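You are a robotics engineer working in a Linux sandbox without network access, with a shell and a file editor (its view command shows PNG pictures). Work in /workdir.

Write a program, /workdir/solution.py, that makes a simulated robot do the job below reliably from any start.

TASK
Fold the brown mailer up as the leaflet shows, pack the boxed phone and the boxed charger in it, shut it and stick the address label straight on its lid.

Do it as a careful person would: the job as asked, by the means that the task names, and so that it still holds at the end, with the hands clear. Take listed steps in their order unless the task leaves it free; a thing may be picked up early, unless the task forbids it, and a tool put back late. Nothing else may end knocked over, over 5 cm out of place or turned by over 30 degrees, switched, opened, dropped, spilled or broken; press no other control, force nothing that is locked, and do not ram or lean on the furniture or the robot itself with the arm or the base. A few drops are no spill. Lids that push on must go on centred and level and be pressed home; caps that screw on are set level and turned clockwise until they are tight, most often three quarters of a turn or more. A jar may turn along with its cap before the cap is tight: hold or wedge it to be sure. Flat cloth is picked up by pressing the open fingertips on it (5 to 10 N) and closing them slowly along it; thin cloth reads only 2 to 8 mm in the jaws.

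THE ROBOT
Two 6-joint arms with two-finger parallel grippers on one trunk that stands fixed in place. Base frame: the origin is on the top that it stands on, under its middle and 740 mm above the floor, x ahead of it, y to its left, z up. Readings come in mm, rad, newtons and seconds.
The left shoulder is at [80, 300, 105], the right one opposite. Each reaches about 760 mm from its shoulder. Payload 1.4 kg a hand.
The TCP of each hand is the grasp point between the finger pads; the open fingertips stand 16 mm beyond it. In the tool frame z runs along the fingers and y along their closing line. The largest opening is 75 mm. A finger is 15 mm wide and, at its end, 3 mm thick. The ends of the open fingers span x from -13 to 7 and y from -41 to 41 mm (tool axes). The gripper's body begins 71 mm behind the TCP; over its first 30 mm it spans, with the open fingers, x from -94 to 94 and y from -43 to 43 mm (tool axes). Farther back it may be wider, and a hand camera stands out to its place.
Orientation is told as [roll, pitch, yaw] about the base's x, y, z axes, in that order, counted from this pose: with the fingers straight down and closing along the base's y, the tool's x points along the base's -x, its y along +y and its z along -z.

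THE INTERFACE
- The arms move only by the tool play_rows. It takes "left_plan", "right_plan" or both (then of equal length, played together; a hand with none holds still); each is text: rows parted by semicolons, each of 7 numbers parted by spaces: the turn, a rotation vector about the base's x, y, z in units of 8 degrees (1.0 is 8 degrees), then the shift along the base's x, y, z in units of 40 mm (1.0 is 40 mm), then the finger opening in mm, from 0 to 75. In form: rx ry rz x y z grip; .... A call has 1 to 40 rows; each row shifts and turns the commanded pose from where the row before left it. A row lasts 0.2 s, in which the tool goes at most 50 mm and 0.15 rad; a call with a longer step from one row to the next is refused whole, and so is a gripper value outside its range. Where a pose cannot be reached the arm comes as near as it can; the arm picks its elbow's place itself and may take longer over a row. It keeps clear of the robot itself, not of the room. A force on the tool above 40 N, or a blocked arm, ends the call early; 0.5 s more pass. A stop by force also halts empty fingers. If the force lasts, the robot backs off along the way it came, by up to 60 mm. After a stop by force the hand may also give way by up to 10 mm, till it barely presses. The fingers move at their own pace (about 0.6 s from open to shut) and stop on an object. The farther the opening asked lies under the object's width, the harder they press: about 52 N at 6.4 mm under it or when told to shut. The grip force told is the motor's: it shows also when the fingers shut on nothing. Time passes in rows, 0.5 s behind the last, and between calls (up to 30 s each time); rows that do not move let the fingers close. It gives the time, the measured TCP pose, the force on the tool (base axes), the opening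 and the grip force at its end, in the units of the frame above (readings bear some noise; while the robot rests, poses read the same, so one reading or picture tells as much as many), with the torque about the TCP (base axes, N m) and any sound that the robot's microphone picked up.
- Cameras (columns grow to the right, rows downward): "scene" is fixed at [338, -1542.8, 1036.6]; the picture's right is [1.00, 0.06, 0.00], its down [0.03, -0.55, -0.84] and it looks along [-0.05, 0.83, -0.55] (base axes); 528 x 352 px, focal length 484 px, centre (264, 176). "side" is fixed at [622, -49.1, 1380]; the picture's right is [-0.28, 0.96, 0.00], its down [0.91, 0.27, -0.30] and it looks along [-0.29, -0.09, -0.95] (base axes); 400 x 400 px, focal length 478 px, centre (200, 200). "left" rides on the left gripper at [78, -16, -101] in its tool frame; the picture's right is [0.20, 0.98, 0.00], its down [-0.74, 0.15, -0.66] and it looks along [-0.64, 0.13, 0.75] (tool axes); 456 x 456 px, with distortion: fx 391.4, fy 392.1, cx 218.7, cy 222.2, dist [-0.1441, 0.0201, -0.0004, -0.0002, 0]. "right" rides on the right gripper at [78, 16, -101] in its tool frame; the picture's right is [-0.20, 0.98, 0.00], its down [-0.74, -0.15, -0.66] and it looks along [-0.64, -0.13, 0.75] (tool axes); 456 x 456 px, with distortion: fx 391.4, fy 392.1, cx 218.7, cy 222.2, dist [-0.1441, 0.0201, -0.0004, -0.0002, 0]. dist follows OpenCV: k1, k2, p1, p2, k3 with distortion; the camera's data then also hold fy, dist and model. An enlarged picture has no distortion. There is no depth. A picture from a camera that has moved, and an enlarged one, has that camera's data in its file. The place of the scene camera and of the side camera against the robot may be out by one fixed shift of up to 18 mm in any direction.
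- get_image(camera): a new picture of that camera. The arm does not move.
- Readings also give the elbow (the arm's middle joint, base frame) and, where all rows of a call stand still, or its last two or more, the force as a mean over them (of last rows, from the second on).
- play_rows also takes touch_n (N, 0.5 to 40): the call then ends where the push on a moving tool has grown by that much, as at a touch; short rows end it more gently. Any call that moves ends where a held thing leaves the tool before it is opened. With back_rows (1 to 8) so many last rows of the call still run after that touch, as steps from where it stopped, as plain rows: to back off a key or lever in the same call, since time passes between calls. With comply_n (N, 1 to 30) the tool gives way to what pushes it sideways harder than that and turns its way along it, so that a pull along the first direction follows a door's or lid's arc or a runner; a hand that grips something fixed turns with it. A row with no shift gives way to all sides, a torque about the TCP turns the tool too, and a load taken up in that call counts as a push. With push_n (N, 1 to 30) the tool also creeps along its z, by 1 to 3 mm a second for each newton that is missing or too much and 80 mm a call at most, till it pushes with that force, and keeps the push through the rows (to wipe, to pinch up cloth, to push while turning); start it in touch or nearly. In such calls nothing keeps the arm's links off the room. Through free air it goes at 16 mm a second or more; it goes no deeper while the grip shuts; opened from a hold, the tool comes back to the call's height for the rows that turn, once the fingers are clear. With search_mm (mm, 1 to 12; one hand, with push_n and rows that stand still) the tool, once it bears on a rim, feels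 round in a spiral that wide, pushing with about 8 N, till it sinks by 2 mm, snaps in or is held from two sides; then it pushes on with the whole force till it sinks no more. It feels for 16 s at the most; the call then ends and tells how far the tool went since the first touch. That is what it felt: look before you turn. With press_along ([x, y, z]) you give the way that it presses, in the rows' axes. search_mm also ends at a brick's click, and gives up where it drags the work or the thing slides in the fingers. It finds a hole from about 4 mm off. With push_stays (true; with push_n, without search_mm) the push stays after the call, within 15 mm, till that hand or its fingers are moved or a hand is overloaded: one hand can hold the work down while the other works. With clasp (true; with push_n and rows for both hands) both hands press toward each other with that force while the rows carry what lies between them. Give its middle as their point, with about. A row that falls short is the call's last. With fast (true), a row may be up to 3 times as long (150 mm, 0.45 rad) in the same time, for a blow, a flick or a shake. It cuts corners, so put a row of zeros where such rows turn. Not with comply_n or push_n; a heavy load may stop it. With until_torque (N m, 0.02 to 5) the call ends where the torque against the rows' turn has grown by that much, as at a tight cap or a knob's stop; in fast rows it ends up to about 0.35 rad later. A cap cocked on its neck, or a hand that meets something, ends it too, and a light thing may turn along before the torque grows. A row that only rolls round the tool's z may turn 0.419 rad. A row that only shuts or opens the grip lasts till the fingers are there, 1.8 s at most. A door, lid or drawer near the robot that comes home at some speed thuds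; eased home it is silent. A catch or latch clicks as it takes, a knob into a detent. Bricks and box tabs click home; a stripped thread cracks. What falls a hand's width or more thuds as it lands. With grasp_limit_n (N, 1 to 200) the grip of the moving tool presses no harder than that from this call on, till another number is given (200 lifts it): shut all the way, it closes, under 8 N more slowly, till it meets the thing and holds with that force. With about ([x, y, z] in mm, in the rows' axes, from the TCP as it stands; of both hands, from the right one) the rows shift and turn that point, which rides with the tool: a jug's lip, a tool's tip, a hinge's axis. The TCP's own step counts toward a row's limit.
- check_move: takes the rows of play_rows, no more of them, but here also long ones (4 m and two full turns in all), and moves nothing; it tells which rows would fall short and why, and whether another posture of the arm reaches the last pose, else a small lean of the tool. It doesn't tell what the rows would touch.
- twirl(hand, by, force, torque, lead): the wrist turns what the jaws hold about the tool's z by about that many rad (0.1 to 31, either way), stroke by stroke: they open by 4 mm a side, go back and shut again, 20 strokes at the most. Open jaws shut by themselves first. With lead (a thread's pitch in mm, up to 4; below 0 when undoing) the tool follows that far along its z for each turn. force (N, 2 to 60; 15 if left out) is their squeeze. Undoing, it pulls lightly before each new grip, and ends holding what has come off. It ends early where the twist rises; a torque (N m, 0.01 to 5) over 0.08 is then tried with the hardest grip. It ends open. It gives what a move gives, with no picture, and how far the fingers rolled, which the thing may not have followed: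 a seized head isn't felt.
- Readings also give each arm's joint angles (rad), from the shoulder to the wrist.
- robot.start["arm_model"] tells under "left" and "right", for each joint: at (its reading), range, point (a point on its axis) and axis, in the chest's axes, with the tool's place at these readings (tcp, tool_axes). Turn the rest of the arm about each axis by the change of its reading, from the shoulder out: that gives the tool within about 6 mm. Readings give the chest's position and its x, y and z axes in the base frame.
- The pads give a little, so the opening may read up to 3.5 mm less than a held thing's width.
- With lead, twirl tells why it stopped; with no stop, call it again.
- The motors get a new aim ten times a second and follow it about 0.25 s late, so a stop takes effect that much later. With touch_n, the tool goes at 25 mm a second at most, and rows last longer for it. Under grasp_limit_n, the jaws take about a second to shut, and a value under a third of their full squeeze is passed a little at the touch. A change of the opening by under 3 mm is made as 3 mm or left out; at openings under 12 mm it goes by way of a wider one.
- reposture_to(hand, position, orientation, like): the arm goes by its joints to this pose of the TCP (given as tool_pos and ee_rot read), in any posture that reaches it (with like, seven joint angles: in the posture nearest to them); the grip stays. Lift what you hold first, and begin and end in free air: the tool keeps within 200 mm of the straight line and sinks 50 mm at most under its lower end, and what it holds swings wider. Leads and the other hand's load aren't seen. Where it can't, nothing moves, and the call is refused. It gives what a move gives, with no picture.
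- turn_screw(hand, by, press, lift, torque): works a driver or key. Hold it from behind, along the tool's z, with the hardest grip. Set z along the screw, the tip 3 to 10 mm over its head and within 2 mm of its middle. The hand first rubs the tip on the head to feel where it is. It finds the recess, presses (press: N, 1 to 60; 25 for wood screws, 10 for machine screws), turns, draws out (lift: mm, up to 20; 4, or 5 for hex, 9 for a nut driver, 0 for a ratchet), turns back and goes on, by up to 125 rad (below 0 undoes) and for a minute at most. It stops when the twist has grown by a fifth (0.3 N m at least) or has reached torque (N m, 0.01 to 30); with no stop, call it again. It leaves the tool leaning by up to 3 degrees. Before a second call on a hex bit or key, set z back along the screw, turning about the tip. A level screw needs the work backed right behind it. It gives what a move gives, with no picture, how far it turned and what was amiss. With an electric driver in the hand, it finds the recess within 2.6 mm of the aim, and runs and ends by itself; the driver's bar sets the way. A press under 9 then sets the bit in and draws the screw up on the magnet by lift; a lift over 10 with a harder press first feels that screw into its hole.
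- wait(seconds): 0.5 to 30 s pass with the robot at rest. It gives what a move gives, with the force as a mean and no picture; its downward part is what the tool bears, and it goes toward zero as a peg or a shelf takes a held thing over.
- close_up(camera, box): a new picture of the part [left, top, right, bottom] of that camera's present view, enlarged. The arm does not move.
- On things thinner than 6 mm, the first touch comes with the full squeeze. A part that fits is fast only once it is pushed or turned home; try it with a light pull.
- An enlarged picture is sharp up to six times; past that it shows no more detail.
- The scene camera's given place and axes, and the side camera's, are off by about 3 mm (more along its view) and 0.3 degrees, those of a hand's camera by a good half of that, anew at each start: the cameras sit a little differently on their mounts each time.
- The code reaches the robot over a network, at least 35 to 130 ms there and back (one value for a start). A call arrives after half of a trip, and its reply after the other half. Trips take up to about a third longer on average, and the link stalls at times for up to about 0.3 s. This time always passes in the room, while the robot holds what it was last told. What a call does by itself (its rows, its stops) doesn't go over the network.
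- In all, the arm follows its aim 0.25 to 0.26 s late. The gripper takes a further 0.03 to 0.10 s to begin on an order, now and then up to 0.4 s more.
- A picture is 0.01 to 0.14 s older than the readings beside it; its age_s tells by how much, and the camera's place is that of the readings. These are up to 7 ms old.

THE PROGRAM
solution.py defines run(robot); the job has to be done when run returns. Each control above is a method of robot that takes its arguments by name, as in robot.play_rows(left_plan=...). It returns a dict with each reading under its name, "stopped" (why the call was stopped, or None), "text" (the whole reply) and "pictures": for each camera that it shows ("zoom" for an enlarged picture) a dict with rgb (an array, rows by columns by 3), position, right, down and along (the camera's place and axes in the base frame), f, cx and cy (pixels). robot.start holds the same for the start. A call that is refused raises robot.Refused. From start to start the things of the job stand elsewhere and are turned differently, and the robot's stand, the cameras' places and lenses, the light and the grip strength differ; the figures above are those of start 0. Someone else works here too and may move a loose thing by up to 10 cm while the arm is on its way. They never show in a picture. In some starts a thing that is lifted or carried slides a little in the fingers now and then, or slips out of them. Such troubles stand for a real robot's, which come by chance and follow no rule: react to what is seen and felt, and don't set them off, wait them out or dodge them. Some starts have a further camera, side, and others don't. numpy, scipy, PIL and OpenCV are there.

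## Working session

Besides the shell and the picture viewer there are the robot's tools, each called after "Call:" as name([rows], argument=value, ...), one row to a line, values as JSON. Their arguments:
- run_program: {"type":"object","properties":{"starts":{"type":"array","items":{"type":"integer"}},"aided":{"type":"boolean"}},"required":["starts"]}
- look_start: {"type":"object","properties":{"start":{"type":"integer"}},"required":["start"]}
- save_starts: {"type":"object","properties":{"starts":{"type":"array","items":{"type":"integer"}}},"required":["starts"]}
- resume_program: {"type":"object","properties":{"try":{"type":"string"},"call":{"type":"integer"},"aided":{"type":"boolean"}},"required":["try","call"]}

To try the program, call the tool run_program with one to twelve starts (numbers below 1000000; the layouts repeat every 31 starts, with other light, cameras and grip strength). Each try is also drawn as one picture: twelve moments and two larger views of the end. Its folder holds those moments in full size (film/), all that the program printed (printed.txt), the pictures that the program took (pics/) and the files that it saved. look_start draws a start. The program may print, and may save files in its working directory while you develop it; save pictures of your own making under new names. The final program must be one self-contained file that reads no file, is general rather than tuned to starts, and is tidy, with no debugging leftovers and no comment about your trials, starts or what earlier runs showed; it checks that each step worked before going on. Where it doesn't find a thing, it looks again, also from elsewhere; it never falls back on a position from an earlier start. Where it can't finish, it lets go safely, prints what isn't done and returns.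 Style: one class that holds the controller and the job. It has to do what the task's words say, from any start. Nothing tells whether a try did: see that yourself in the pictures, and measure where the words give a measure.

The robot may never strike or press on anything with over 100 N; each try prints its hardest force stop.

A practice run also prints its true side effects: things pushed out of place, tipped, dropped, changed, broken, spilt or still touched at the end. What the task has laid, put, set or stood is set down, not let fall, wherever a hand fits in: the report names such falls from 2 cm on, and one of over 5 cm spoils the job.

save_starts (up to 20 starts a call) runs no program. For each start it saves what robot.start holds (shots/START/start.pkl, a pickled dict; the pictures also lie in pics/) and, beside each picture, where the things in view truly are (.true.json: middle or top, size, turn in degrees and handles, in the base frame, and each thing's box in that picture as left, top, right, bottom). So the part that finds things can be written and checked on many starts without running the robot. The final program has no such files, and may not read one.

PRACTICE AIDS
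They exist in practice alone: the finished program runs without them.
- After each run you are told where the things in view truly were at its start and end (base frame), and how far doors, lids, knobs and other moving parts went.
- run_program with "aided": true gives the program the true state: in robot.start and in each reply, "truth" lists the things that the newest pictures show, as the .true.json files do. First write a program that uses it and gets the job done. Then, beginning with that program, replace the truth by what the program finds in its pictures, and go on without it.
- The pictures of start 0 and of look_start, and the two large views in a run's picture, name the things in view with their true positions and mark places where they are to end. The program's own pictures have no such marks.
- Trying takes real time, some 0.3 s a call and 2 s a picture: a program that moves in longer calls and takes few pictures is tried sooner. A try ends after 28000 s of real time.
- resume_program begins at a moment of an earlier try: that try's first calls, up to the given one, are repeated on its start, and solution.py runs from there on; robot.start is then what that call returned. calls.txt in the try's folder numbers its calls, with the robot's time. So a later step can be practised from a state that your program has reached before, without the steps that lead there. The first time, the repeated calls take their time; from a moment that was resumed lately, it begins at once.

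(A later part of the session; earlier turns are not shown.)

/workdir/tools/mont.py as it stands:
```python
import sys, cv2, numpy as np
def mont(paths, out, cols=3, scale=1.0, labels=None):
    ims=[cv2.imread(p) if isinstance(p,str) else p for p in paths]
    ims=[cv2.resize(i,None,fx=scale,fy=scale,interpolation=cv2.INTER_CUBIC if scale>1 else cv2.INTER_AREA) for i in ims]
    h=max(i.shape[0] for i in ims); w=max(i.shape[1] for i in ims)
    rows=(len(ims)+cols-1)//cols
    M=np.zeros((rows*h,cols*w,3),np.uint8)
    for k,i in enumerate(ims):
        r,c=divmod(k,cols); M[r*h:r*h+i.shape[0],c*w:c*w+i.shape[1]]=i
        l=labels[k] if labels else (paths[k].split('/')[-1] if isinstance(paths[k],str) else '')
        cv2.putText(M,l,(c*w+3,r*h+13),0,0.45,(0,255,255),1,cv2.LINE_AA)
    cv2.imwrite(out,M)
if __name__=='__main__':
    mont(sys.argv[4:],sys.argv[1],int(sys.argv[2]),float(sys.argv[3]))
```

```bash
cd /workdir && tail -n +151 dev/h.py; cat dev/x9.py; ls dev
```

```text
    W=plan(c,h,[([X,s*265,25],R(54),g,{}),([X,s*260,-12],R(54),g,{}),([X,s*212,-12],R(54),g,{})]+[(arc(a),R(54),g,{}) for a in(10,30,50,70,88)],skip=sk,tag='side')
    c.travel(h,W[0],0); c.move(h,*W[1:],step=8,tag='raised'); c.see('raised',rad=170,show=False)
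    for U,L in(((84,94),(124,54)),((72,78),(u+3,44)),((69,62),(u,40)),((71,44),(u,33)),((78,27),(u,22)),((84,15),(u,14))):
        d=np.subtract(L,U); w=norm(d); phi=np.degrees(np.arctan2(-d[1],d[0]))
        P,t,_=c.reach(h,apply(c.box,[X2,s*L[0],L[1]]),c.box[:3,:3]@R(phi),g,c.surroundings(skip=sk),(-3,-s*w/2,16),opening=w,margin=0)
        keep_on(c,h,shift(0.7*(apply(c.aim[h],TIP)-c.tip(h)))@P,grip=[w],step=5)
        c.strain(h,P,most=15,within=3,tries=1); c.state('roll',[h]); c.see(f'roll{U[1]}',rad=150,show=False)
    at=lambda z:c.reach(h,apply(c.box,[X2,s*105.5,z]),c.box[:3,:3]@R(0),g,c.surroundings(skip=sk),opening=9,margin=0)[0]
    keep_on(c,h,at(16),grip=0,rest=4,step=4,grasp_limit_n=12,tag='squeeze'); c.see('squeeze',rad=150,show=False)
    keep_on(c,h,at(28),step=3,rest=3,tag='up'); c.see('up',rad=150,show=False)
    keep_on(c,h,at(28),rest=2,grasp_limit_n=4); keep_on(c,h,at(14),step=2,tag='down'); c.see('down',rad=150,show=False)
    c.move(h,grip=30,grasp_limit_n=200); rise(c,h,75); c.see('off',rad=170); c.sync()

def side(c,h,s,X=-15,X2=15,lean=25,u=112):
    g=(0,12,0); sk=[(n,s) for n in('outer','rim','inner','front ear','back ear')]
    R=lambda phi:side_axes(s,phi,lean)
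    arc=lambda a,r=103:[X+(X2-X)*min(1,a/50),s*(108.2+r*cos(a)-14*sin(a)*(a<60)),1.5+r*sin(a)]
    W=plan(c,h,[([X,s*265,25],R(54),g,{}),([X,s*260,-12],R(54),g,{}),([X,s*212,-12],R(54),g,{})]+[(arc(a),R(54),g,{}) for a in(10,30,50,70,88)],skip=sk,tag='side')
    c.travel(h,W[0],0); c.move(h,*W[1:],step=8,tag='raised'); c.see('raised',rad=170,show=False)
    for U,L in(((84,94),(124,54)),((72,78),(u+3,44)),((69,62),(u,40)),((71,44),(u,33)),((78,27),(u,22)),((84,15),(u,14))):
        d=np.subtract(L,U); w=norm(d); phi=np.degrees(np.arctan2(-d[1],d[0]))
        P,t,_=c.reach(h,apply(c.box,[X2,s*L[0],L[1]]),c.box[:3,:3]@R(phi),g,c.surroundings(skip=sk),(-3,-s*w/2,16),opening=w,margin=0)
        keep_on(c,h,shift(0.7*(apply(c.aim[h],TIP)-c.tip(h)))@P,grip=[w],step=5)
        c.strain(h,P,most=15,within=3,tries=1); c.state('roll',[h])
    at=lambda y,z:c.reach(h,apply(c.box,[X2,s*y,z]),c.box[:3,:3]@R(0),g,c.surroundings(skip=sk),opening=9,margin=0)[0]
    keep_on(c,h,at(103,21),grip=[17],rest=2,step=3,tag='squeeze'); c.see('squeeze',rad=150,show=False)
    keep_on(c,h,at(105.5,29),grip=[8],step=3,rest=2,tag='up'); c.see('up',rad=150,show=False)
    keep_on(c,h,at(105.5,29),grip=16,rest=2); keep_on(c,h,at(105.5,38),step=4); keep_on(c,h,at(105.5,38),grip=0,rest=3,grasp_limit_n=4,tag='light'); keep_on(c,h,at(105.5,24),step=2,tag='down'); c.see('down',rad=150,show=False)
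    c.move(h,grip=30,grasp_limit_n=200); rise(c,h,75); c.see('off',rad=170); c.sync()

def edge_axes(s,t,cam=-1):
    z=vec(cos(t),-s*sin(t),0); x=cam*vec(-sin(t),-s*cos(t),0)
    return np.c_[x,np.cross(z,x),z]
def fold_stop(c,n,folds,p,R,give):
    M=panel_pose(n,{**c.folds,**folds}); return (apply(M,p),M[:3,:3]@R,give,folds)
def flap(c,h,s,last=122,t=55,secs=10):
    l=c.folds['lid']; R=edge_axes(s,t); p=vec(-273,s*45,1.5); g=(0,0,0); sk=['flap','lid']; f0=c.folds['flap']
    st=[fold_stop(c,'flap',{'flap':f0},p-70*R[:,2],R,(0,15,0))]+[fold_stop(c,'flap',{'flap':f,'lid':l-12*f/last},p,R,(0,5,0)) for f in np.linspace(f0,last,8)]
    st+=[fold_stop(c,'flap',{'flap':70,'lid':l-6},p-d*R[:,2],R,(10,15,10) if d else g) for d in(0,62)]
    W=plan(c,h,st,20,skip=sk,tag='flap')
    c.travel(h,W[0],36); c.move(h,W[1],step=10,tag='at'); c.move(h,grip=0); c.move(h,*W[2:9],step=8,tag='bent'); c.see('flap',c=(-60,0,130),rad=200)
    c.take(c.robot.wait(seconds=secs)); c.move(h,W[7],W[6],W[9],step=10); c.move(h,grip=30); c.move(h,W[10],step=10); c.see('flap off',c=(-60,0,130),rad=200,show=False); c.sync()
def wing(c,h,s,last=115,t=72,secs=5,deep=36):
    n=('wing',s); R=edge_axes(s,t); p=vec(-195,s*110,1.5); g=(0,8,0); sk=[n,'lid']; w0=c.folds.get(n,0)
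    st=[fold_stop(c,n,{n:w0},p-70*R[:,2],R,g)]+[fold_stop(c,n,{n:w},p,R,g) for w in np.linspace(w0,last,7)]
    st+=[fold_stop(c,n,{n:62},p-d*R[:,2],R,g) for d in(0,70)]
    W=plan(c,h,st,20,skip=sk,tag='wing')
    c.travel(h,W[0],36); c.move(h,W[1],step=10,tag='at'); c.move(h,grip=3); c.move(h,*W[2:8],step=8,tag='bent'); c.see('wing',c=(-60,0,130),rad=200)
    c.take(c.robot.wait(seconds=secs)); c.move(h,W[6],W[5],W[8],step=10); c.move(h,grip=30); c.move(h,W[9],step=10); c.see('wing off',c=(-60,0,130),rad=200,show=False); c.sync()
    R=edge_axes(s,80); at=lambda Y,w:fold_stop(c,'lid',{},[-195,s*Y,w/2-5],R,g)
    W=plan(c,h,[at(165,46),at(96.4-deep,46),at(96.4-deep,12)],46,skip=sk,tag='nip')
    c.travel(h,W[0],46); c.move(h,W[1],step=8,tag='in'); c.see('in',c=(-60,0,130),rad=200)
    keep_on(c,h,W[2],grip=[12],step=3,rest=2,tag='nip'); c.see('nip',c=(-60,0,130),rad=200)
    c.move(h,W[1],grip=[60],step=5); c.move(h,W[0],step=10); c.see('nip off',c=(-60,0,130),rad=200); c.sync()
def wing(c,h,s,last=108,t=85,secs=0,deep=36,nip=12,secs2=3):
    n=('wing',s); R=edge_axes(s,t); p=vec(-188,s*116,1.5); g=(0,6,0); sk=[n,'lid']; w0=c.folds.get(n,0)
    st=[fold_stop(c,n,{n:w0},p-60*R[:,2],R,g)]+[fold_stop(c,n,{n:w},p,R,g) for w in np.linspace(w0,last,7)]
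    st+=[fold_stop(c,n,{n:55},p-d*R[:,2],R,g) for d in(0,55)]
    W=plan(c,h,st,20,skip=sk,tag='wing')
    c.travel(h,W[0],36); c.move(h,W[1],step=10,tag='at'); c.move(h,grip=3); c.move(h,*W[2:8],step=8,tag='bent'); c.see('wing',c=(-60,0,130),rad=200)
    if secs: c.take(c.robot.wait(seconds=secs))
    c.move(h,W[6],W[5],W[8],step=10); c.move(h,grip=30); c.move(h,W[9],step=10); c.see('wing off',c=(-60,0,130),rad=200,show=False); c.sync()
    R=edge_axes(s,80); at=lambda Y,w:fold_stop(c,'lid',{},[-195,s*Y,w/2-5],R,g)
    W=plan(c,h,[at(160,46),at(96.4-deep,46),at(96.4-deep,nip),at(96.4-deep,75),at(150,75)],46,skip=sk,tag='nip')
    c.travel(h,W[0],46); c.move(h,W[1],step=8,tag='in')
    keep_on(c,h,W[2],grip=[nip],step=3,rest=2,tag='nip'); c.see('nip',c=(-60,0,130),rad=200,show=False)
    if secs2: c.take(c.robot.wait(seconds=secs2))
    c.move(h,W[3],grip=[75],step=5); c.see('open',c=(-60,0,130),rad=200,show=False); c.move(h,W[4],step=10); c.see('nip off',c=(-60,0,130),rad=200); c.sync()
def wing(c,h,s,last=98,t=85,secs=0,deep=36,nip=12,secs2=3):
    n=('wing',s); R=edge_axes(s,t); p=vec(-188,s*116,1.5); g=(0,6,0); sk=[n,'lid']; w0=c.folds.get(n,0)
    Y=rotation([s*12,0,0])
    st=[fold_stop(c,n,{n:w0},p-50*R[:,2]+[0,0,6],Y@R,(8,10,0))]+[fold_stop(c,n,{n:w0},p,Y@R,g)]+[fold_stop(c,n,{n:w},p,R,g) for w in np.linspace(w0,last,7)[1:]]
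    st+=[fold_stop(c,n,{n:55},p-d*R[:,2],R,g) for d in(0,50)]
    W=plan(c,h,st,20,skip=sk,tag='wing')
    c.travel(h,W[0],40); c.move(h,W[1],step=10,tag='at'); c.move(h,grip=3); c.move(h,*W[2:8],step=8,tag='bent'); c.see('wing',c=(-60,0,130),rad=200)
    if secs: c.take(c.robot.wait(seconds=secs))
    c.move(h,W[6],W[5],W[8],step=10); c.move(h,grip=30); c.move(h,W[9],step=10); c.see('wing off',c=(-60,0,130),rad=200,show=False); c.sync()
    R=edge_axes(s,80); at=lambda y,w,k=1:fold_stop(c,'lid',{},[-195,s*y,w/2-6],rotation([s*12*k,0,0])@R,(6,8,0))
    W=plan(c,h,[at(150,33),at(96.4-deep,33,.5),at(96.4-deep,nip,0),at(96.4-deep,75,.5),at(120,75),at(150,75,1.5)],46,skip=sk,tag='nip')
    c.travel(h,W[0],33); c.move(h,W[1],step=8,tag='in'); c.see('in',c=(-60,0,130),rad=200,show=False)
    keep_on(c,h,W[2],grip=[nip],step=3,rest=2,tag='nip'); c.see('nip',c=(-60,0,130),rad=200,show=False)
    if secs2: c.take(c.robot.wait(seconds=secs2))
    c.move(h,W[3],grip=[75],step=5); c.see('open',c=(-60,0,130),rad=200,show=False); c.move(h,*W[4:],step=10); c.see('nip off',c=(-60,0,130),rad=200); c.sync()
    away(c,h)

def pack(c,name,z0,h='right',cam=90):
    frame,size=c.things[name]; y=yaw_of(frame)+(90 if size[1]>size[0] else 0); sh=c.arms[h]['point'][0]
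    y=y+180*(cos(y-bearing(frame[:3,3]-sh))>0); w=min(size[:2]); zt=max(4,size[2]-15)
    P=tip_pose(tool_axes(y,0),frame[:3,3]+[12*cos(y),12*sin(y),zt])
    A,t,d=c.reach(h,apply(P,TIP)+[0,0,40],P[:3,:3],(10,15,0),c.surroundings(),opening=75); c.log(name,size,y,'pick',t,d,c.solve(h,P)[1])
    c.travel(h,A,75); c.move(h,up(P,20),P,step=8); c.anchor(h); c.strain(h,P,most=8,within=1.5,tries=1,); c.move(h,grip=w-4,rest=2,tag='grip')
    F0=c.force(h); c.move(h,A,step=8,tag='lift'); c.log('weight',c.force(h)-F0); del c.things[name]
    W=plan(c,h,[([12,20*sin(cam),z0+zt+z],tool_axes(cam,0),g,{}) for z,g in((95,(12,15,0)),(45,(5,8,0)),(3,(0,0,0)))],w)
    A2,t,d=c.reach(h,apply(A,TIP)+[0,0,70],P[:3,:3],(10,20,0),c.surroundings(),opening=75); c.move(h,A2)
    c.travel(h,W[0]); c.move(h,*W[1:],step=8,tag='down'); c.move(h,rest=3,push_n=3,tag='set'); c.move(h,grip=min(75,w+12)); c.anchor(h); c.move(h,W[1],W[0],step=12); c.see(name,show=False)
    c.log(np.array(apply(inverse(c.box),c.truth['boxed '+name]['centre'])),c.truth['boxed '+name]['yaw']-yaw_of(c.box))
def funnel(c,lam,f,a,b,t=0,s=1,Y=0):
    "lid finger at a from the crease, flap finger at b"
    C=vec(-66.4+129.7*cos(lam),64.5+129.7*sin(lam)); n=lambda q:vec(cos(q),sin(q))
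    U=C-a*n(lam)+1.5*n(lam+90); L=C+b*n(lam-f)+1.5*n(lam-f+90)
    return U,L
def jaws(U,L,Y,s,t):
    d=np.subtract(L,U); w=norm(d); m=(np.add(U,L))/2
    return ([m[0],Y,m[1]],rotation([0,-bearing(d),0])@tool_axes(90*s,t)),w

def shut(c,h,s,t=20,Y=0,stop=True):
    sk=['lid','flap',('wing',1),('wing',-1)]; o=OTHER[h]; l0=90-c.folds['lid']; n=lambda q:vec(cos(q),sin(q)); g=(4,20,4)
    C=lambda lam:vec(-66.4,64.5)+129.7*n(lam)
    def straddle(U,lam,q=0): return (*jaws(U,U+75*n(q),Y,s,t)[0],g,{'lid':90-lam})
    st=[straddle(C(l0)+[-14,50],l0),straddle(C(l0)+[-14,-20],l0)]+[straddle(C(a)+[-4,-22],a) for a in np.linspace(l0,80,3)]+[straddle(funnel(c,a,70,25,0)[0],a,q) for a,q in((65,0),(52,3),(42,6))]
    W=plan(c,h,st,75,skip=sk,tag='pull')
    c.travel(h,W[0],75); c.move(h,*W[1:5],step=8,tag='80'); c.see('80',c=(0,0,80),rad=170,show=False); c.move(h,*W[5:],step=8,tag='42'); c.see('42',c=(0,0,80),rad=170); c.sync()
    if stop:
        R=rotation([0,-24,0])@side_axes(-s,0,0)@np.eye(3); R=rotation([0,-24,0])@tool_axes(-90*s,45)
        W=plan(c,o,[([-100,Y,50],R,(8,12,8),{}),([-70,Y,38],R,(8,12,8),{})],skip=['back'],tag='stop')
        c.travel(o,W[0],0); c.move(o,W[1],step=5,tag='stop'); c.see('stop',c=(0,0,80),rad=170,show=False); c.sync()
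    for lam,f,a,b in((40,72,25,42),(34,90,30,42),(28,112,35,42),(19,112,35,32)):
        (p,R),w=jaws(*funnel(c,lam,f,a,b),Y,s,t); P,=plan(c,h,[(p,R,g,{'lid':90-lam,'flap':f})],w,skip=sk)
        keep_on(c,h,P,grip=[w],step=4); c.strain(h,P,most=12,within=2,tries=1); c.state(f'{lam} {f}',[h]); c.see(f'f{lam}',c=(0,0,80),rad=150,show=lam<30)
    U=funnel(c,17,0,35,0)[0]; U2=vec(32,66); U3=vec(32,58)
    W=plan(c,h,[(*jaws(U,U+42*n(-10),Y,s,t)[0],g,{}),(*jaws(U,U+75*n(0),Y,s,t)[0],g,{}),(*jaws(U2,U2+75*n(0),Y,s,t)[0],g,{})],60,skip=sk+['front'])
    keep_on(c,h,W[0],step=4); keep_on(c,h,W[1],grip=[75],step=4); keep_on(c,h,W[2],step=4,tag='home'); c.see('home',c=(0,0,80),rad=150,show=False)
    c.move(h,rest=6,push_n=10,press_along=[0,0,-1],tag='press'); c.see('pressed',c=(0,0,80),rad=150,show=False); c.take(c.robot.wait(seconds=10))
    rise(c,h,70); c.see('free',c=(0,0,80),rad=150,show=False)
    if stop: c.anchor(o); c.nudge(o,c.box[:3,:3]@vec(-30,0,40))
    away(c,h); away(c,o); c.see('shut',c=(0,0,60),rad=150); c.see('shut','scene',c=(0,0,60),rad=150); c.sync()

def why(c,h,P,blocks,opening):
    q,room=c.solve(h,P); b=c.balls(h,P,q,opening); g=gaps(b,blocks); i=4+g[4:].argmin()
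    k=int(np.argmin([gaps(b[i:i+1],(blocks[0][k:k+1],blocks[1][k:k+1]))[0] for k in range(len(blocks[0]))]))
    o=c.balls_now(OTHER[h]); ap=(np.linalg.norm(b[:,None,:3]-o[:,:3],axis=2)-b[:,3:]-o[:,3])
    return f'room {room:.0f} q{np.degrees(q).round()} ball {i} at {apply(inverse(c.box),b[i,:3])} gap {g[i]:.0f} block at {apply(inverse(c.box),blocks[0][k][:3,3])} apart {ap.min():.0f}'
def plan(c,h,stops,opening=0,point=TIP,tag='',skip=(),other=True,**kw):
    out=[]; info=[]
    for p,R,give,folds in stops:
        B=c.surroundings(folds=folds,skip=skip)
        P,t,d=c.reach(h,apply(c.box,p),c.box[:3,:3]@R,give,B,point,opening=opening,other=c.balls_now(OTHER[h]) if other else None,**kw)
        out.append(P); info.append(f'{t:.0f}/{d:.1f}')
        if t>5: c.log('    why',tag,len(out)-1,why(c,h,P,B,opening))
    c.log('  plan',tag,h[0],' '.join(info)); return out
def shut(c,h,s,t=20,Y=0,a=32,b=38,F=116):
    sk=['lid','flap',('wing',1),('wing',-1)]; n=lambda q:vec(cos(q),sin(q)); l0=90-c.folds['lid']; g=(0,12,0)
    def at(lam,off=4,a=a):
        p=vec(-66.4,64.5)+(129.7-a)*n(lam)+off*n(lam+90)
        return ([p[0],Y,p[1]],rotation([0,np.interp(lam,[38,111],[-38,-48]),0])@tool_axes(90*s,t),(6,15,10) if lam>45 else g,{'lid':90-lam})
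    W=plan(c,h,[at(l0,25,-30),at(l0,18)]+[at(l,np.interp(l,[38,80],[1.5,4])) for l in np.linspace(l0,38,6)],0,skip=['lid'],tag='pull')
    c.travel(h,W[0],0); c.move(h,*W[1:],step=8,tag='38'); c.see('38',c=(0,0,80),rad=150,show=False)
    def go(U,L,tag,show=False,fix=True):
        (p,R),w=jaws(U,L,Y,s,t); P,=plan(c,h,[(p,R,g,{})],w,skip=sk+['front'])
        keep_on(c,h,P,grip=[w],step=4)
        c.state(tag,[h]); c.see(tag,c=(0,0,80),rad=150,show=show)
    U,L=funnel(c,38,c.folds['flap'],a,b); w=norm(L-U)
    go(U,U+w*n(38),'open'); go(U,U+w*n(15),'rock'); go(U,L,'touch',True)
    for lam,f in((35,92),(30,F),(24,F)): go(*funnel(c,lam,f,a,b),f'f{lam}',lam==24)
    U,L=funnel(c,20,F,a,b); go(U,L,'f20'); w=norm(L-U)
    go(U,U+w*n(25),'let'); U=funnel(c,10,F,a,b)[0]; go(U,U+w*n(15),'10'); U=funnel(c,0,F,a,b)[0]; go(U,U+w*n(8),'0')
    c.move(h,rest=6,push_n=10,press_along=[0,0,-1],tag='press'); c.see('pressed',c=(0,0,80),rad=150,show=False); c.take(c.robot.wait(seconds=10))
    rise(c,h,70); c.see('free',c=(0,0,80),rad=150,show=False)
    away(c,h); c.see('shut',c=(0,0,60),rad=150); c.see('shut','scene',c=(0,0,60),rad=130); c.sync()

def lid_down(c,h,s,t=20,Y=0,last=10,secs=6):
    n=lambda q:vec(cos(q),sin(q)); l0=90-c.folds['lid']
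    def at(lam,off=4,a=32):
        p=vec(-66.4,64.5)+(129.7-a)*n(lam)+off*n(lam+90)
        return ([p[0],Y,p[1]],rotation([0,np.interp(lam,[10,111],[-15,-48]),0])@tool_axes(90*s,t),(6,15,10),{'lid':90-lam})
    W=plan(c,h,[at(l0,25,-30),at(l0,18)]+[at(l,np.interp(l,[38,80],[1.5,4])) for l in np.linspace(l0,last,8)]+[at(50,25)],0,skip=['lid'],tag='pull')
    c.travel(h,W[0],0); c.move(h,*W[1:-1],step=8,tag='down'); c.see('down',c=(0,0,80),rad=150,show=False); c.take(c.robot.wait(seconds=secs))
    c.move(h,W[-3],W[-4],W[-1],step=8); c.see('rest',c=(0,0,80),rad=150,show=False); c.sync()
def shut(c,h,s,t=20,Y=0,a=32,b=36,F=116):
    sk=['lid','flap',('wing',1),('wing',-1)]; n=lambda q:vec(cos(q),sin(q)); l0=90-c.folds['lid']; g=(0,12,0); f0=c.folds['flap']
    def P(U,L):
        (p,R),w=jaws(U,L,Y,s,t); return plan(c,h,[(p,R,g,{})],w,skip=sk+['front'])[0],w
    def go(U,L,tag,show=False,step=3):
        M,w=P(U,L); keep_on(c,h,M,grip=[w],step=step)
        c.state(tag,[h]); c.see(tag,c=(0,0,80),rad=150,show=show)
    U,L=funnel(c,l0,f0,a,b); d=bearing(L-U)+8; U=U+20*n(l0+90)
    M,w=P(U,U+72*n(d)); c.travel(h,M,72)
    l1=l0-6; U,L=funnel(c,l1,f0,a,b); go(U,U+72*n(d-6),'on',step=5)
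    U,L=funnel(c,36,f0,a,b); go(U,L,'touch',True)
    for lam,f in((35,92),(32,F),(24,F),(19,F)): go(*funnel(c,lam,f,a,b),f'f{lam}',lam==19)
    U,L=funnel(c,17,F,a,b); w=norm(L-U)
    go(U,U+w*n(-15),'let'); U=funnel(c,10,F,a,b)[0]; go(U,U+w*n(10),'10'); U=funnel(c,0,F,a,b)[0]; go(U,U+w*n(10),'0')
    c.move(h,rest=6,push_n=8,press_along=[0,0,-1],tag='press'); c.see('pressed',c=(0,0,80),rad=150,show=False); c.take(c.robot.wait(seconds=10))
    rise(c,h,70); c.see('free',c=(0,0,80),rad=150,show=False)
    away(c,h); c.see('shut',c=(0,0,60),rad=150); c.see('shut','scene',c=(0,0,60),rad=130); c.sync()
def shut(c,h,s,t=20,Y=0,a=32,b=36,F=116):
    sk=['lid','flap',('wing',1),('wing',-1)]; n=lambda q:vec(cos(q),sin(q)); l0=90-c.folds['lid']; g=(0,12,0); f0=c.folds['flap']
    def P(U,L):
        (p,R),w=jaws(U,L,Y,s,t); return plan(c,h,[(p,R,g,{})],w,skip=sk+['front'])[0],w
    def go(U,L,tag,show=False,step=3,keep=0.8):
        M,w=P(U,L); keep_on(c,h,shift(keep*(apply(c.aim[h],TIP)-c.tip(h)))@M,grip=[w],step=step); c.strain(h,M,most=25,within=2,tries=2)
        c.state(tag,[h]); c.see(tag,c=(0,0,80),rad=150,show=show); c.box=c.true_box()
    U,L=funnel(c,l0,f0,a,b); d=bearing(L-U)-12; U=U+25*n(l0+90)
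    M,w=P(U,U+75*n(d)); c.travel(h,M,75)
    U,L=funnel(c,38,f0,a,b); go(U,L,'touch',True)
    for lam,f in((37,92),(34,F),(26,F),(19,F)): go(*funnel(c,lam,f,a,b),f'f{lam}',lam==19)
    U,L=funnel(c,17,F,a,b); w=norm(L-U)
    go(U,U+w*n(-15),'let',keep=0); U=funnel(c,10,F,a,b)[0]; go(U,U+w*n(5),'10'); U=funnel(c,1,F,a,b)[0]; go(U,U+w*n(5),'0')
    c.move(h,rest=6,push_n=8,press_along=[0,0,-1],tag='press'); c.see('pressed',c=(0,0,80),rad=150,show=False)
    rise(c,h,30); c.see('free',c=(0,0,80),rad=150,show=False)
    away(c,h); c.see('shut',c=(0,0,60),rad=150); c.see('shut','scene',c=(0,0,60),rad=130); c.sync()

def label_axes(s,tilt,dev=0):
    "label frame: x toward the overhang; the tool points to s*y and down, its camera toward -x"
    z=vec(0,s*cos(tilt),-sin(tilt)); x=vec(-1,0,0)
    return rotation([0,0,-s*dev])@np.c_[x,np.cross(z,x),z]
def take_label(c,hands=HANDS):
    t=c.truth['address label']; L=flat_pose(*t['centre'][:2],t['yaw']-90)@shift(0,0,75); best=[]
    c.things.pop('label',None)
    for h in hands:
        for s in(1,-1):
            for tilt in(25,30,35,40,45):
                for dev in(-10,0,10,20,30):
                    P=L@tip_pose(label_axes(s,tilt,dev),[36,-s*16,-2],(0,0,16))
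                    tr=c.trouble(h,P,c.surroundings(),26,c.balls_now(OTHER[h]),margin=3)
                    best.append((tr+(tilt/20)**2+(dev/20)**2,tr,h,s,tilt,dev,P))
    best.sort(key=lambda b:b[0]); [c.log('  opt',*b[:6]) for b in best[:4]]
    _,_,h,s,tilt,dev,P=best[0]
    A=shift(L[:3,:3]@vec(25,-s*25,5))@P
    c.travel(h,A,30); c.move(h,P,step=6); c.strain(h,P,most=8,within=1,tries=2); c.state('at',[h]); c.pic(h,'at'); c.zoom('side',L[:3,3],110,'at')
    c.move(h,grip=0,rest=2,tag='pinch'); c.pic(h,'pinch')
    for k,d in enumerate(([5,0,12],[0,0,15],[10,0,20],[20,0,40])):
        keep_on(c,h,shift(L[:3,:3]@vec(*d))@c.aim[h],step=4); c.state('peel',[h]); c.pic(h,f'peel{k}'); c.log(c.truth['address label'])
    c.zoom('side',c.tip(h),110,'off'); c.zoom('scene',c.tip(h),110,'off'); c.log(c.truth['address label'],c.truth['label feeder'])
    c.held=(h,s,tilt,dev)
def lay_label(c):
    h,s,tilt,dev=c.held; o=OTHER[h]
    def lab(tag,show=True):
        c.see(tag,c=(0,10,66),rad=110,show=show); t=c.truth['address label']; c.log('   label',apply(inverse(c.true_box()),t['centre']),round(wrap(t['yaw']-90-yaw_of(c.true_box()),180),1),t['tilt'],t['foot_top_z'])
    P,t,d=c.reach(h,c.tip(h)+[-20,-60,20],c.tool(h)[:3,:3],(25,25,25),c.surroundings()); c.anchor(h); c.move(h,P,step=8)
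    best=[]
    for tl in(25,30,35,40,45,50):
      for yaw in(0,180):
        G=c.box@flat_pose(0,20,yaw)@shift(0,0,66)
        P=G@tip_pose(label_axes(s,tl,dev),[36,-s*16,6],(0,0,16))
        best.append((sum(c.trouble(h,up(P,z),c.surroundings(),0,None,margin=3) for z in(0,30))+(tl/20)**2,tl,yaw,P,G))
    best.sort(key=lambda b:b[0]); c.log(best[0][:3],best[1][:3]); _,tl,yaw,P,G=best[0]
    A,t,d=c.reach(h,apply(P,TIP)+[0,0,75],P[:3,:3],(15,15,15),c.surroundings())
    c.things['safe']=(c.box,vec(140,220,110)); c.travel(h,A); del c.things['safe']; lab('over'); c.pic(h,'over')
    z=46*sin(tl)
    c.move(h,up(P,z+8),step=6); c.strain(h,up(P,z+8),most=8,within=1); lab('near',False)
    c.move(h,shift(apply(c.aim[h],TIP)-c.tip(h))@up(P,z-8),step=4); lab('touch',False)
    c.move(h,shift(apply(c.aim[h],TIP)-c.tip(h))@shift(G[:3,:3]@vec(0,-s*46*(1-cos(tl))*0.7,0))@P,step=4,tag='down'); lab('down'); c.pic(h,'down')
    Q=plan(c,o,[(apply(inverse(c.box)@G,[-18,s*8,zz]),tool_axes(90 if o=='right' else -40,30),(25,25,60),{}) for zz in(35,4)],skip=['lid'],tag='press')
    c.travel(o,Q[0],0); c.move(o,Q[1],step=6); c.move(o,rest=6,push_n=5,press_along=[0,0,-1],push_stays=True,tag='press'); lab('pressed'); c.mark('pressed')
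    c.move(h,up(c.aim[h],5),grip=[12],rest=2,step=3); lab('open'); c.pic(h,'open')
    for k in range(3):
        keep_on(c,h,shift(G[:3,:3]@vec(8,-s*10,2))@c.aim[h],step=3); c.state('out',[h]); lab('out'); 
    c.pic(h,'out'); rise(c,h,20); away(c,h); rise(c,o,30); lab('free'); away(c,o); c.see('end','scene',c=(0,10,66),rad=100)
def exp(c):
    setup(c); things(c)
    R=tool_axes(110,15); P=c.box@tip_pose(R,[-20,0,7])
    c.travel('left',up(P,25),60); c.move('left',P)
    c.move('left',rest=5,push_n=8); c.nudge('left',[60,0,0],step=4,rest=2,push_n=8,tag='drag'); rise(c,'left',25)
    c.see('drag',show=False); c.sync()
    hold(c,'left',(-40,55),tool_axes(110,15),20,0)
    Y=-45; g=(10,10,10); h='right'
    arc=lambda a,r:vec(66.4+r*cos(a),Y,r*sin(a))
    H=tool_axes(180,-35,45)
    W=plan(c,h,[([160,Y,30],H,g,{}),([150,Y,-15],H,g,{}),([116,Y,-15],H,g,{})]+[(arc(a,48)+[-14*sin(a),0,0],tool_axes(180,-35+a*0.3,45-a*0.1),g,{}) for a in (0,20,40,60,80,100,120)]+[(arc(a,48)+3*vec(sin(a),0,-cos(a))-[16,0,0],tool_axes(180,5,30),g,{}) for a in(135,145)],point=(6,0,16),skip=['front',('front ear',1),('front ear',-1)])
    c.travel(h,W[0],0); c.move(h,*W[1:],step=8,tag='145'); c.see('145',show=False)
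    flatten(c,h,1)
    rise(c,h,30); c.nudge(h,[70,0,40],step=10); rise(c,'left',60); c.see('off'); c.sync(); away(c,h)
    carry2(c,'left',flat_pose(328,101,100),30,1,10); c.see('S2',show=False); c.sync(); c.mark('S2')
    back(c)
def back(c):
    h='right'
    hold(c,'left',(28,10),tool_axes(90,10,-12),20,0)
    g=(10,10,10); H=tool_axes(90,0,56); Y=-82
    arc=lambda a,r,Y=Y:vec(-66.4-r*cos(a),Y,r*sin(a))
    lid=lambda a,r:vec(-126+10*(a>80)-r*cos(a),Y+25,22*min(1,a/100)+r*sin(a))
    sk=['back','lid','flap',('wing',1),('wing',-1),('back ear',1),('back ear',-1)]
    W=plan(c,h,[([-345,Y+25,25],H,g,{}),([-340,Y+25,-18],H,g,{}),([-292,Y+25,-18],H,g,{})]+[(lid(a,r),H,g,{}) for a,r in((10,160),(30,148),(50,130),(64,112),(90,98),(120,92))],skip=sk)
    c.travel(h,W[0],0); c.move(h,*W[1:],step=10,tag='lid'); c.see('lid',c=(-100,0,60),rad=200); c.take(c.robot.wait(seconds=3))
    W=plan(c,h,[(lid(60,95),H,g,{}),([-175,Y,30],H,g,{}),([-155,Y,-10],H,g,{}),([-110,Y,-10],H,g,{})]+[(arc(a,44,np.interp(a,[25,100],[Y,-35]))+[10*sin(a),0,0],H,g,{}) for a in(25,45,65,85,100,115)]+[(arc(a,48,-35)+3*vec(-sin(a),0,-cos(a))+[12,0,0],tool_axes(90,0,45),g,{}) for a in(132,)],skip=sk)
    c.move(h,*W[:3],step=10,tag='down'); c.see('down',c=(-100,0,60),rad=200)
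    if not c.move(h,W[3],step=6,tag='under'): return
    c.see('under',c=(-100,0,60),rad=200,show=False)
    c.move(h,*W[4:],step=8,tag='130'); c.see('130',c=(-50,0,100),rad=200); c.mark('130')
    c.anchor(h); c.nudge(h,[0,0,-16],step=6,tag='bear'); c.see('bear',show=False)
    c.anchor('left'); c.nudge('left',[0,0,20],step=10); c.nudge('left',c.box[:3,:3]@vec(25,0,55),step=10); c.nudge('left',c.box[:3,:3]@vec(120,0,30),step=15); c.state('free',[h]); c.see('free')
    flatten(c,h,-1)
    c.anchor(h); c.nudge(h,c.box[:3,:3]@vec(-25,0,22),step=6); c.nudge(h,c.box[:3,:3]@vec(-80,0,0),step=10); c.see('off'); c.sync(); c.mark('back')
blank.py
ctl.py
e1.py
e2.py
e3.py
e4.py
e5.py
fit1.py
flapmap.py
h.py
help.py
kin.py
maps.py
model0.py
reach.py
rect.py
t1.py
t2.py
t3.py
v1.py
v2.py
v3.py
v3b.py
wingmap.py
x1.py
x2.py
x3.py
x4.py
x5.py
x6.py
x7.py
x8.py
x9.py
y1.py
y2.py
y3.py
```

```bash
cd /workdir && P=runs/065_start2/pics; python3 tools/mont.py view/a.png 4 1.0 $P/120_zoom.png $P/135_zoom.png $P/142_zoom.png $P/174_zoom.png $P/286_zoom.png $P/353_zoom.png $P/359_zoom.png $P/366_zoom.png
```

```text
(no output)
```

View /workdir/view/a.png

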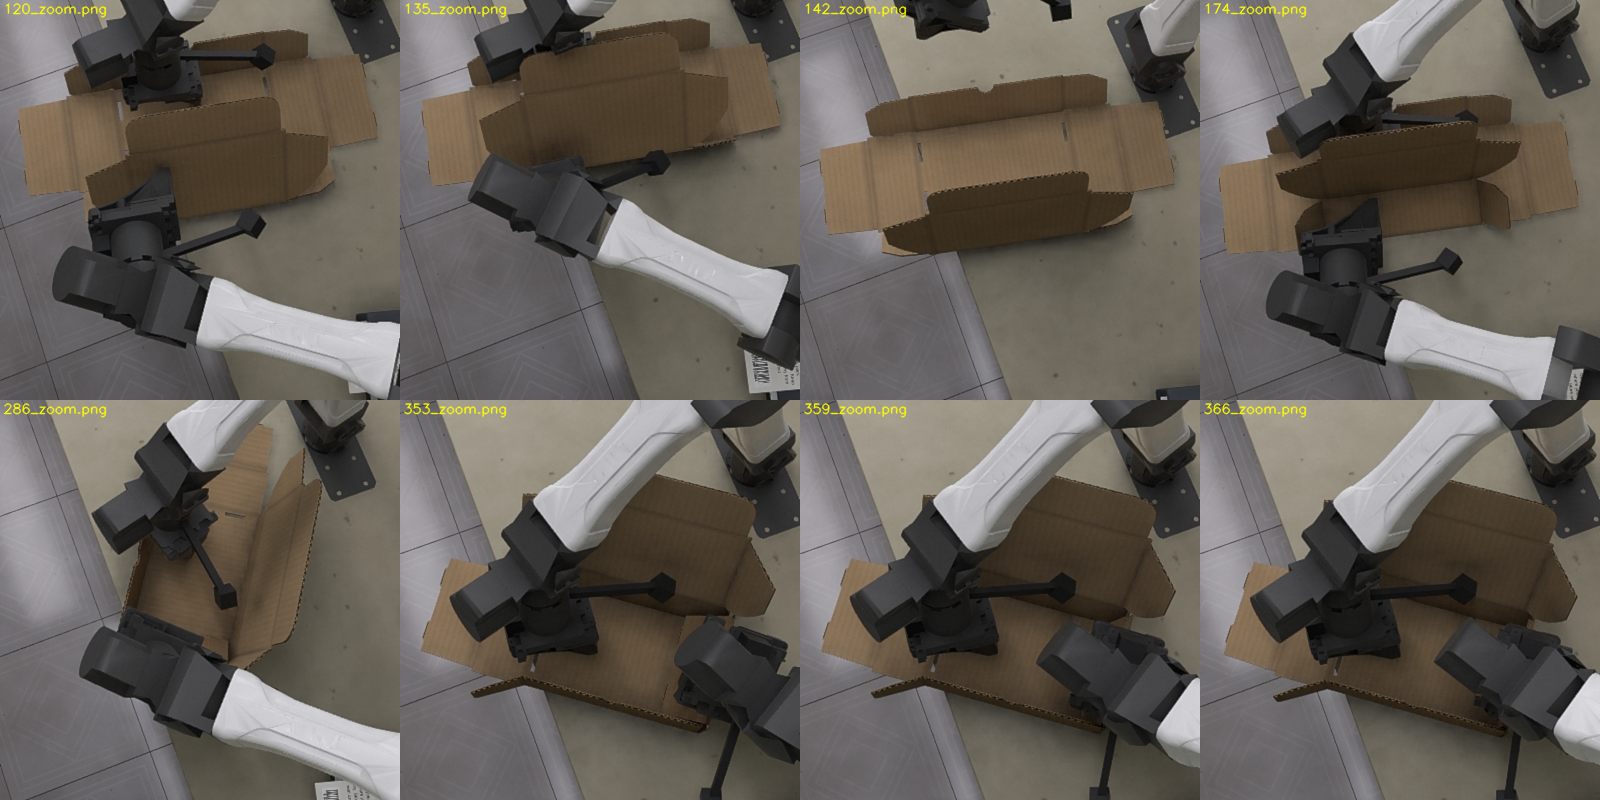

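```bash
cd /workdir && grep -l click runs/*/log.txt | tr '\n' ' '; for f in $(grep -l click runs/*/log.txt | tail -4); do echo "--- $f"; grep -B9 -A5 click $f | sed 's/be[+-]=[-0-9]*?* //g; s/fe[+-]=[-0-9]*?* //g' | cut -c1-170; done | head -120
```

```text
runs/039_start13/log.txt runs/044_start13/log.txt --- runs/039_start13/log.txt
squeeze 9.2 [90.0, 69.8, 110.3]
   >> heard: click, click
#191 330s down l tip[  16.6 -106.4   30.5] lag[-1.6  1.4 -2.5] rl0 F[ 0.9 -0.3  8.2] w9.5
down 9.5 [90.0, 80.2, 100.1]
#193 331s down l tip[  14.9 -106.4   26.2] lag[ 0.1  1.4 -4.2] rl0 F[ 3.7 -1.   7.7] w9.5
down 9.5 [90.0, 80.6, 99.8]
#195 332s down l tip[  13.4 -107.1   20.5] lag[ 1.6  2.1 -4.5] rl1 F[ 1.9 -0.   9.1] w9.4
--- runs/044_start13/log.txt
#282 478s sq r tip[ 14.  105.3  36.2] lag[ 1.  -0.3 -2.2] rl0 F[ 0.7 -0.2 -0.1] w8.9 g20.0
squeeze 8.9 [90.0, 69.2, 110.8]
#284 479s down r tip[ 14.3 104.8  35.2] lag[ 0.7  0.2 -7.2] rl0 F[ 1.5 -0.4 12.5] w8.9 g20.0
down 8.9 [90.0, 69.4, 110.7]
   >> heard: click, click
#286 480s down r tip[ 13.7 105.9  32.4] lag[  1.3  -0.9 -10.4] rl1 F[ 5.8  0.5 22.3] w9.1 g21.4
down 9.1 [89.8, 80.6, 99.8]
#288 482s down r tip[ 13.9 105.6  27.9] lag[  1.1  -0.6 -11.9] rl1 F[ 8.6 -0.2 25.1] w9.2 g21.4
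down 9.2 [89.9, 80.6, 99.7]
open 20.2 [89.6, 80.4, 98.9]
```

```bash
cd /workdir && for f in runs/039_start13/log.txt runs/044_start13/log.txt; do echo "--- $f"; cut -c1-150 $f | head -24; done; for d in 04[0-6]; do for f in runs/${d}*/log.txt; do echo "-- $f"; grep -E "squeeze|up |down|light| off" $f | sed 's/be[+-]=[-0-9]*?* //g; s/fe[+-]=[-0-9]*?* //g' | cut -c1-150 | tail -9; done; done | head -90
```

```text
--- runs/039_start13/log.txt
squeeze 9.2 [90.0, 69.8, 110.3]
   >> heard: click, click
#191 330s down l tip[  16.6 -106.4   30.5] lag[-1.6  1.4 -2.5] rl0 F[ 0.9 -0.3  8.2] w9.5
down 9.5 [90.0, 80.2, 100.1]
#193 331s down l tip[  14.9 -106.4   26.2] lag[ 0.1  1.4 -4.2] rl0 F[ 3.7 -1.   7.7] w9.5
down 9.5 [90.0, 80.6, 99.8]
#195 332s down l tip[  13.4 -107.1   20.5] lag[ 1.6  2.1 -4.5] rl1 F[ 1.9 -0.   9.1] w9.4
down 9.4 [90.0, 81.7, 98.7]
open 20.4 [89.6, 81.4, 97.8]
squeeze 9.0 [90.1, 81.8, 98.6]
#202 338s down l tip[  16.2 -106.3   30. ] lag[-1.2  1.3 -2. ] rl0 F[-2.3  1.3  6.6] w9.0
down 9.0 [90.0, 81.8, 98.6]
#204 340s down l tip[  16.6 -106.3   28.7] lag[-1.6  1.3 -6.7] rl0 F[ 3.  -1.3 15.2] w9.0
down 9.0 [90.0, 81.8, 98.6]
#206 341s down l tip[  16.3 -106.8   27.1] lag[ -1.3   1.8 -11.1] rl0 F[ 6.4 -1.1 24.6] w9.0
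down 9.0 [90.0, 81.8, 98.6]
open 20.0 [89.6, 81.6, 97.7]
  T#214 off [336. -75.   2.] 153 0 back=88 front=88 be-=90? fe-=90 i-=98 o-=90 r-=82 lid=-18? be+=-39 fe+=-32 flap=-1?
MARK side1 215
--- runs/044_start13/log.txt
#282 478s sq r tip[ 14.  105.3  36.2] lag[ 1.  -0.3 -2.2] rl0 F[ 0.7 -0.2 -0.1] w8.9 g20.0
squeeze 8.9 [90.0, 69.2, 110.8]
#284 479s down r tip[ 14.3 104.8  35.2] lag[ 0.7  0.2 -7.2] rl0 F[ 1.5 -0.4 12.5] w8.9 g20.0
down 8.9 [90.0, 69.4, 110.7]
   >> heard: click, click
#286 480s down r tip[ 13.7 105.9  32.4] lag[  1.3  -0.9 -10.4] rl1 F[ 5.8  0.5 22.3] w9.1 g21.4
down 9.1 [89.8, 80.6, 99.8]
#288 482s down r tip[ 13.9 105.6  27.9] lag[  1.1  -0.6 -11.9] rl1 F[ 8.6 -0.2 25.1] w9.2 g21.4
down 9.2 [89.9, 80.6, 99.7]
open 20.2 [89.6, 80.4, 98.9]
MARK side2 295
  T#299 done [322. -14.   2.] -155 0 back=89? front=90? be-=90 fe-=90? i-=98 o-=90 r-=82 lid=-19? be+=90 fe+=90 i+=99 o+=90 r+=80 flap=-1?
MARK box 300
-- runs/040_start13/log.txt
-- runs/041_start13/log.txt
  T#240 ear off [321. -12.   2.] -155 0 back=88 front=90 i-=98 o-=90 r-=82 lid=-19? flap=-1?
  T#249 ear off [321. -12.   2.] -155 0 back=88 front=90 i-=98 o-=90 r-=82 lid=-19? flap=-1?
#268 455s squeeze r tip[13.7 96.2 15.9] lag[1.3 9.3 0.1] rl3 F[ 2.9 -0.6 -1.4] w26.0
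  T#269 squeeze [321. -12.   2.] -155 0 back=88 front=90 i-=98 o-=90 r-=82 lid=-19? i+=63 o+=89 r+=98 flap=-1?
#270 458s up r tip[16.  99.1 25.7] lag[-1.   6.4  2.3] rl2 F[ 0.1 -1.9 -5. ] w22.6
  T#271 up [320. -13.   2.] -156 0 back=88 front=90 i-=98 o-=90 r-=82 lid=-19? i+=67 o+=89 r+=95 flap=-1?
#273 461s down r tip[14.4 98.3 18.6] lag[ 0.6  7.2 -4.6] rl3 F[ 3.1 -1.8 12.1] w24.5
  T#274 down [320. -13.   2.] -156 0 back=88 front=90 i-=98 o-=90 r-=82 lid=-19? i+=67 o+=89 r+=95 flap=-1?
  T#277 off [320. -13.   2.] -156 0 back=88 front=90 i-=98 o-=90 r-=82 lid=-19? i+=38 o+=56 r+=60 flap=-1?
-- runs/042_start13/log.txt
#263 456s squeeze r tip[ 14.2 102.5  20.7] lag[0. 0. 0.] rl0 F[-0.6 -0.1  0.7] w17.3
#264 457s squeeze r tip[ 14.8 102.6  20.6] lag[0.2 0.4 0.4] rl0 F[ 1.6  1.  -0.9] w17.3
  T#265 squeeze [321. -12.   2.] -155 0 back=88 front=90 i-=98 o-=90 r-=82 lid=-19? i+=109 o+=90 r+=69 flap=-1?
#266 459s up r tip[ 13.5 104.   27.8] lag[1.5 1.5 1.2] rl0 F[-0.5 -0.1 -0.4] w9.6
  T#267 up [321. -12.   2.] -155 0 back=88 front=90 i-=98 o-=90 r-=82 lid=-19? i+=110 o+=90 r+=69 flap=-1?
#270 464s light r tip[ 13.7 104.3  37.2] lag[1.3 1.2 0.8] rl0 F[-2.5 -0.8  0.2] w8.6
#271 466s down r tip[ 14.3 104.6  32.6] lag[ 0.7  0.9 -8.6] rl1 F[ 5.6 -0.4 23. ] w8.6
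  T#272 down [321. -13.   2.] -155 0 back=88 front=90 i-=98 o-=90 r-=82 lid=-19? i+=110 o+=90 r+=70 flap=-1?
  T#275 off [321. -13.   2.] -155 0 back=88 front=90 i-=98 o-=90 r-=82 lid=-19? i+=109 o+=90 r+=69 flap=-1?
-- runs/043_start13/log.txt
-- runs/044_start13/log.txt
squeeze 8.9 [90.0, 69.2, 110.8]
#284 479s down r tip[ 14.3 104.8  35.2] lag[ 0.7  0.2 -7.2] rl0 F[ 1.5 -0.4 12.5] w8.9 g20.0
down 8.9 [90.0, 69.4, 110.7]
#286 480s down r tip[ 13.7 105.9  32.4] lag[  1.3  -0.9 -10.4] rl1 F[ 5.8  0.5 22.3] w9.1 g21.4
down 9.1 [89.8, 80.6, 99.8]
#288 482s down r tip[ 13.9 105.6  27.9] lag[  1.1  -0.6 -11.9] rl1 F[ 8.6 -0.2 25.1] w9.2 g21.4
down 9.2 [89.9, 80.6, 99.7]
-- runs/045_start13/log.txt
  T#316 flap off [325. -14.   2.] -156 0 back=89 front=90 i-=98? o-=90? r-=82? lid=-23 i+=99 o+=90 r+=80 flap=69
  T#327 wing off [321. -18.   2.] -153 0 back=90 front=90 i-=98 w-=55 o-=90 r-=82 lid=-28? i+=99 o+=90 r+=80 flap=58?
  T#336 nip off [321. -18.   2.] -153 0 back=90 front=90 i-=98 w-=70 o-=90 r-=82 lid=-28? i+=99 o+=90 r+=80 flap=58?
-- runs/046_start13/log.txt
  T#325 flap off [318.  -1.   2.] 180 0 back=89 front=90 i-=98 o-=90? r-=82 lid=-26 i+=99 o+=90 r+=80 flap=71
  T#335 wing off [319.  -1.   2.] 179 0 back=90 front=90 i-=98 w-=48 o-=90 r-=82 lid=-26 i+=99 o+=90 r+=80 flap=71
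  T#344 nip off [322.  -2.   2.] 178 0 back=89 front=90 i-=98 w-=42 o-=90 r-=82 lid=-23 i+=99 o+=90 r+=80 flap=71
  T#358 wing off [227. 149.  72.] -93 94 back=90 front=90 i-=98 w-=95 o-=90 r-=82 lid=14 i+=99 o+=90? r+=80 flap=71
   >> right hand out of reach, approached as far as the arm can: row 2 (row 2: the arm would meet the other arm; short by 9.0 mm and 0.052 rad) | the 
  T#366 nip off [227. 149.  72.] -93 94 back=90 front=90 i-=98 w-=95 o-=90 r-=82 lid=14 i+=99 o+=90? r+=80 flap=71
   >> the left forearm leant on something, up to 26 N
   >> the left forearm leant on something, up to 26 N | stopped in row 2 (left hand): the arm was blocked; the commanded pose is now the measured one
```

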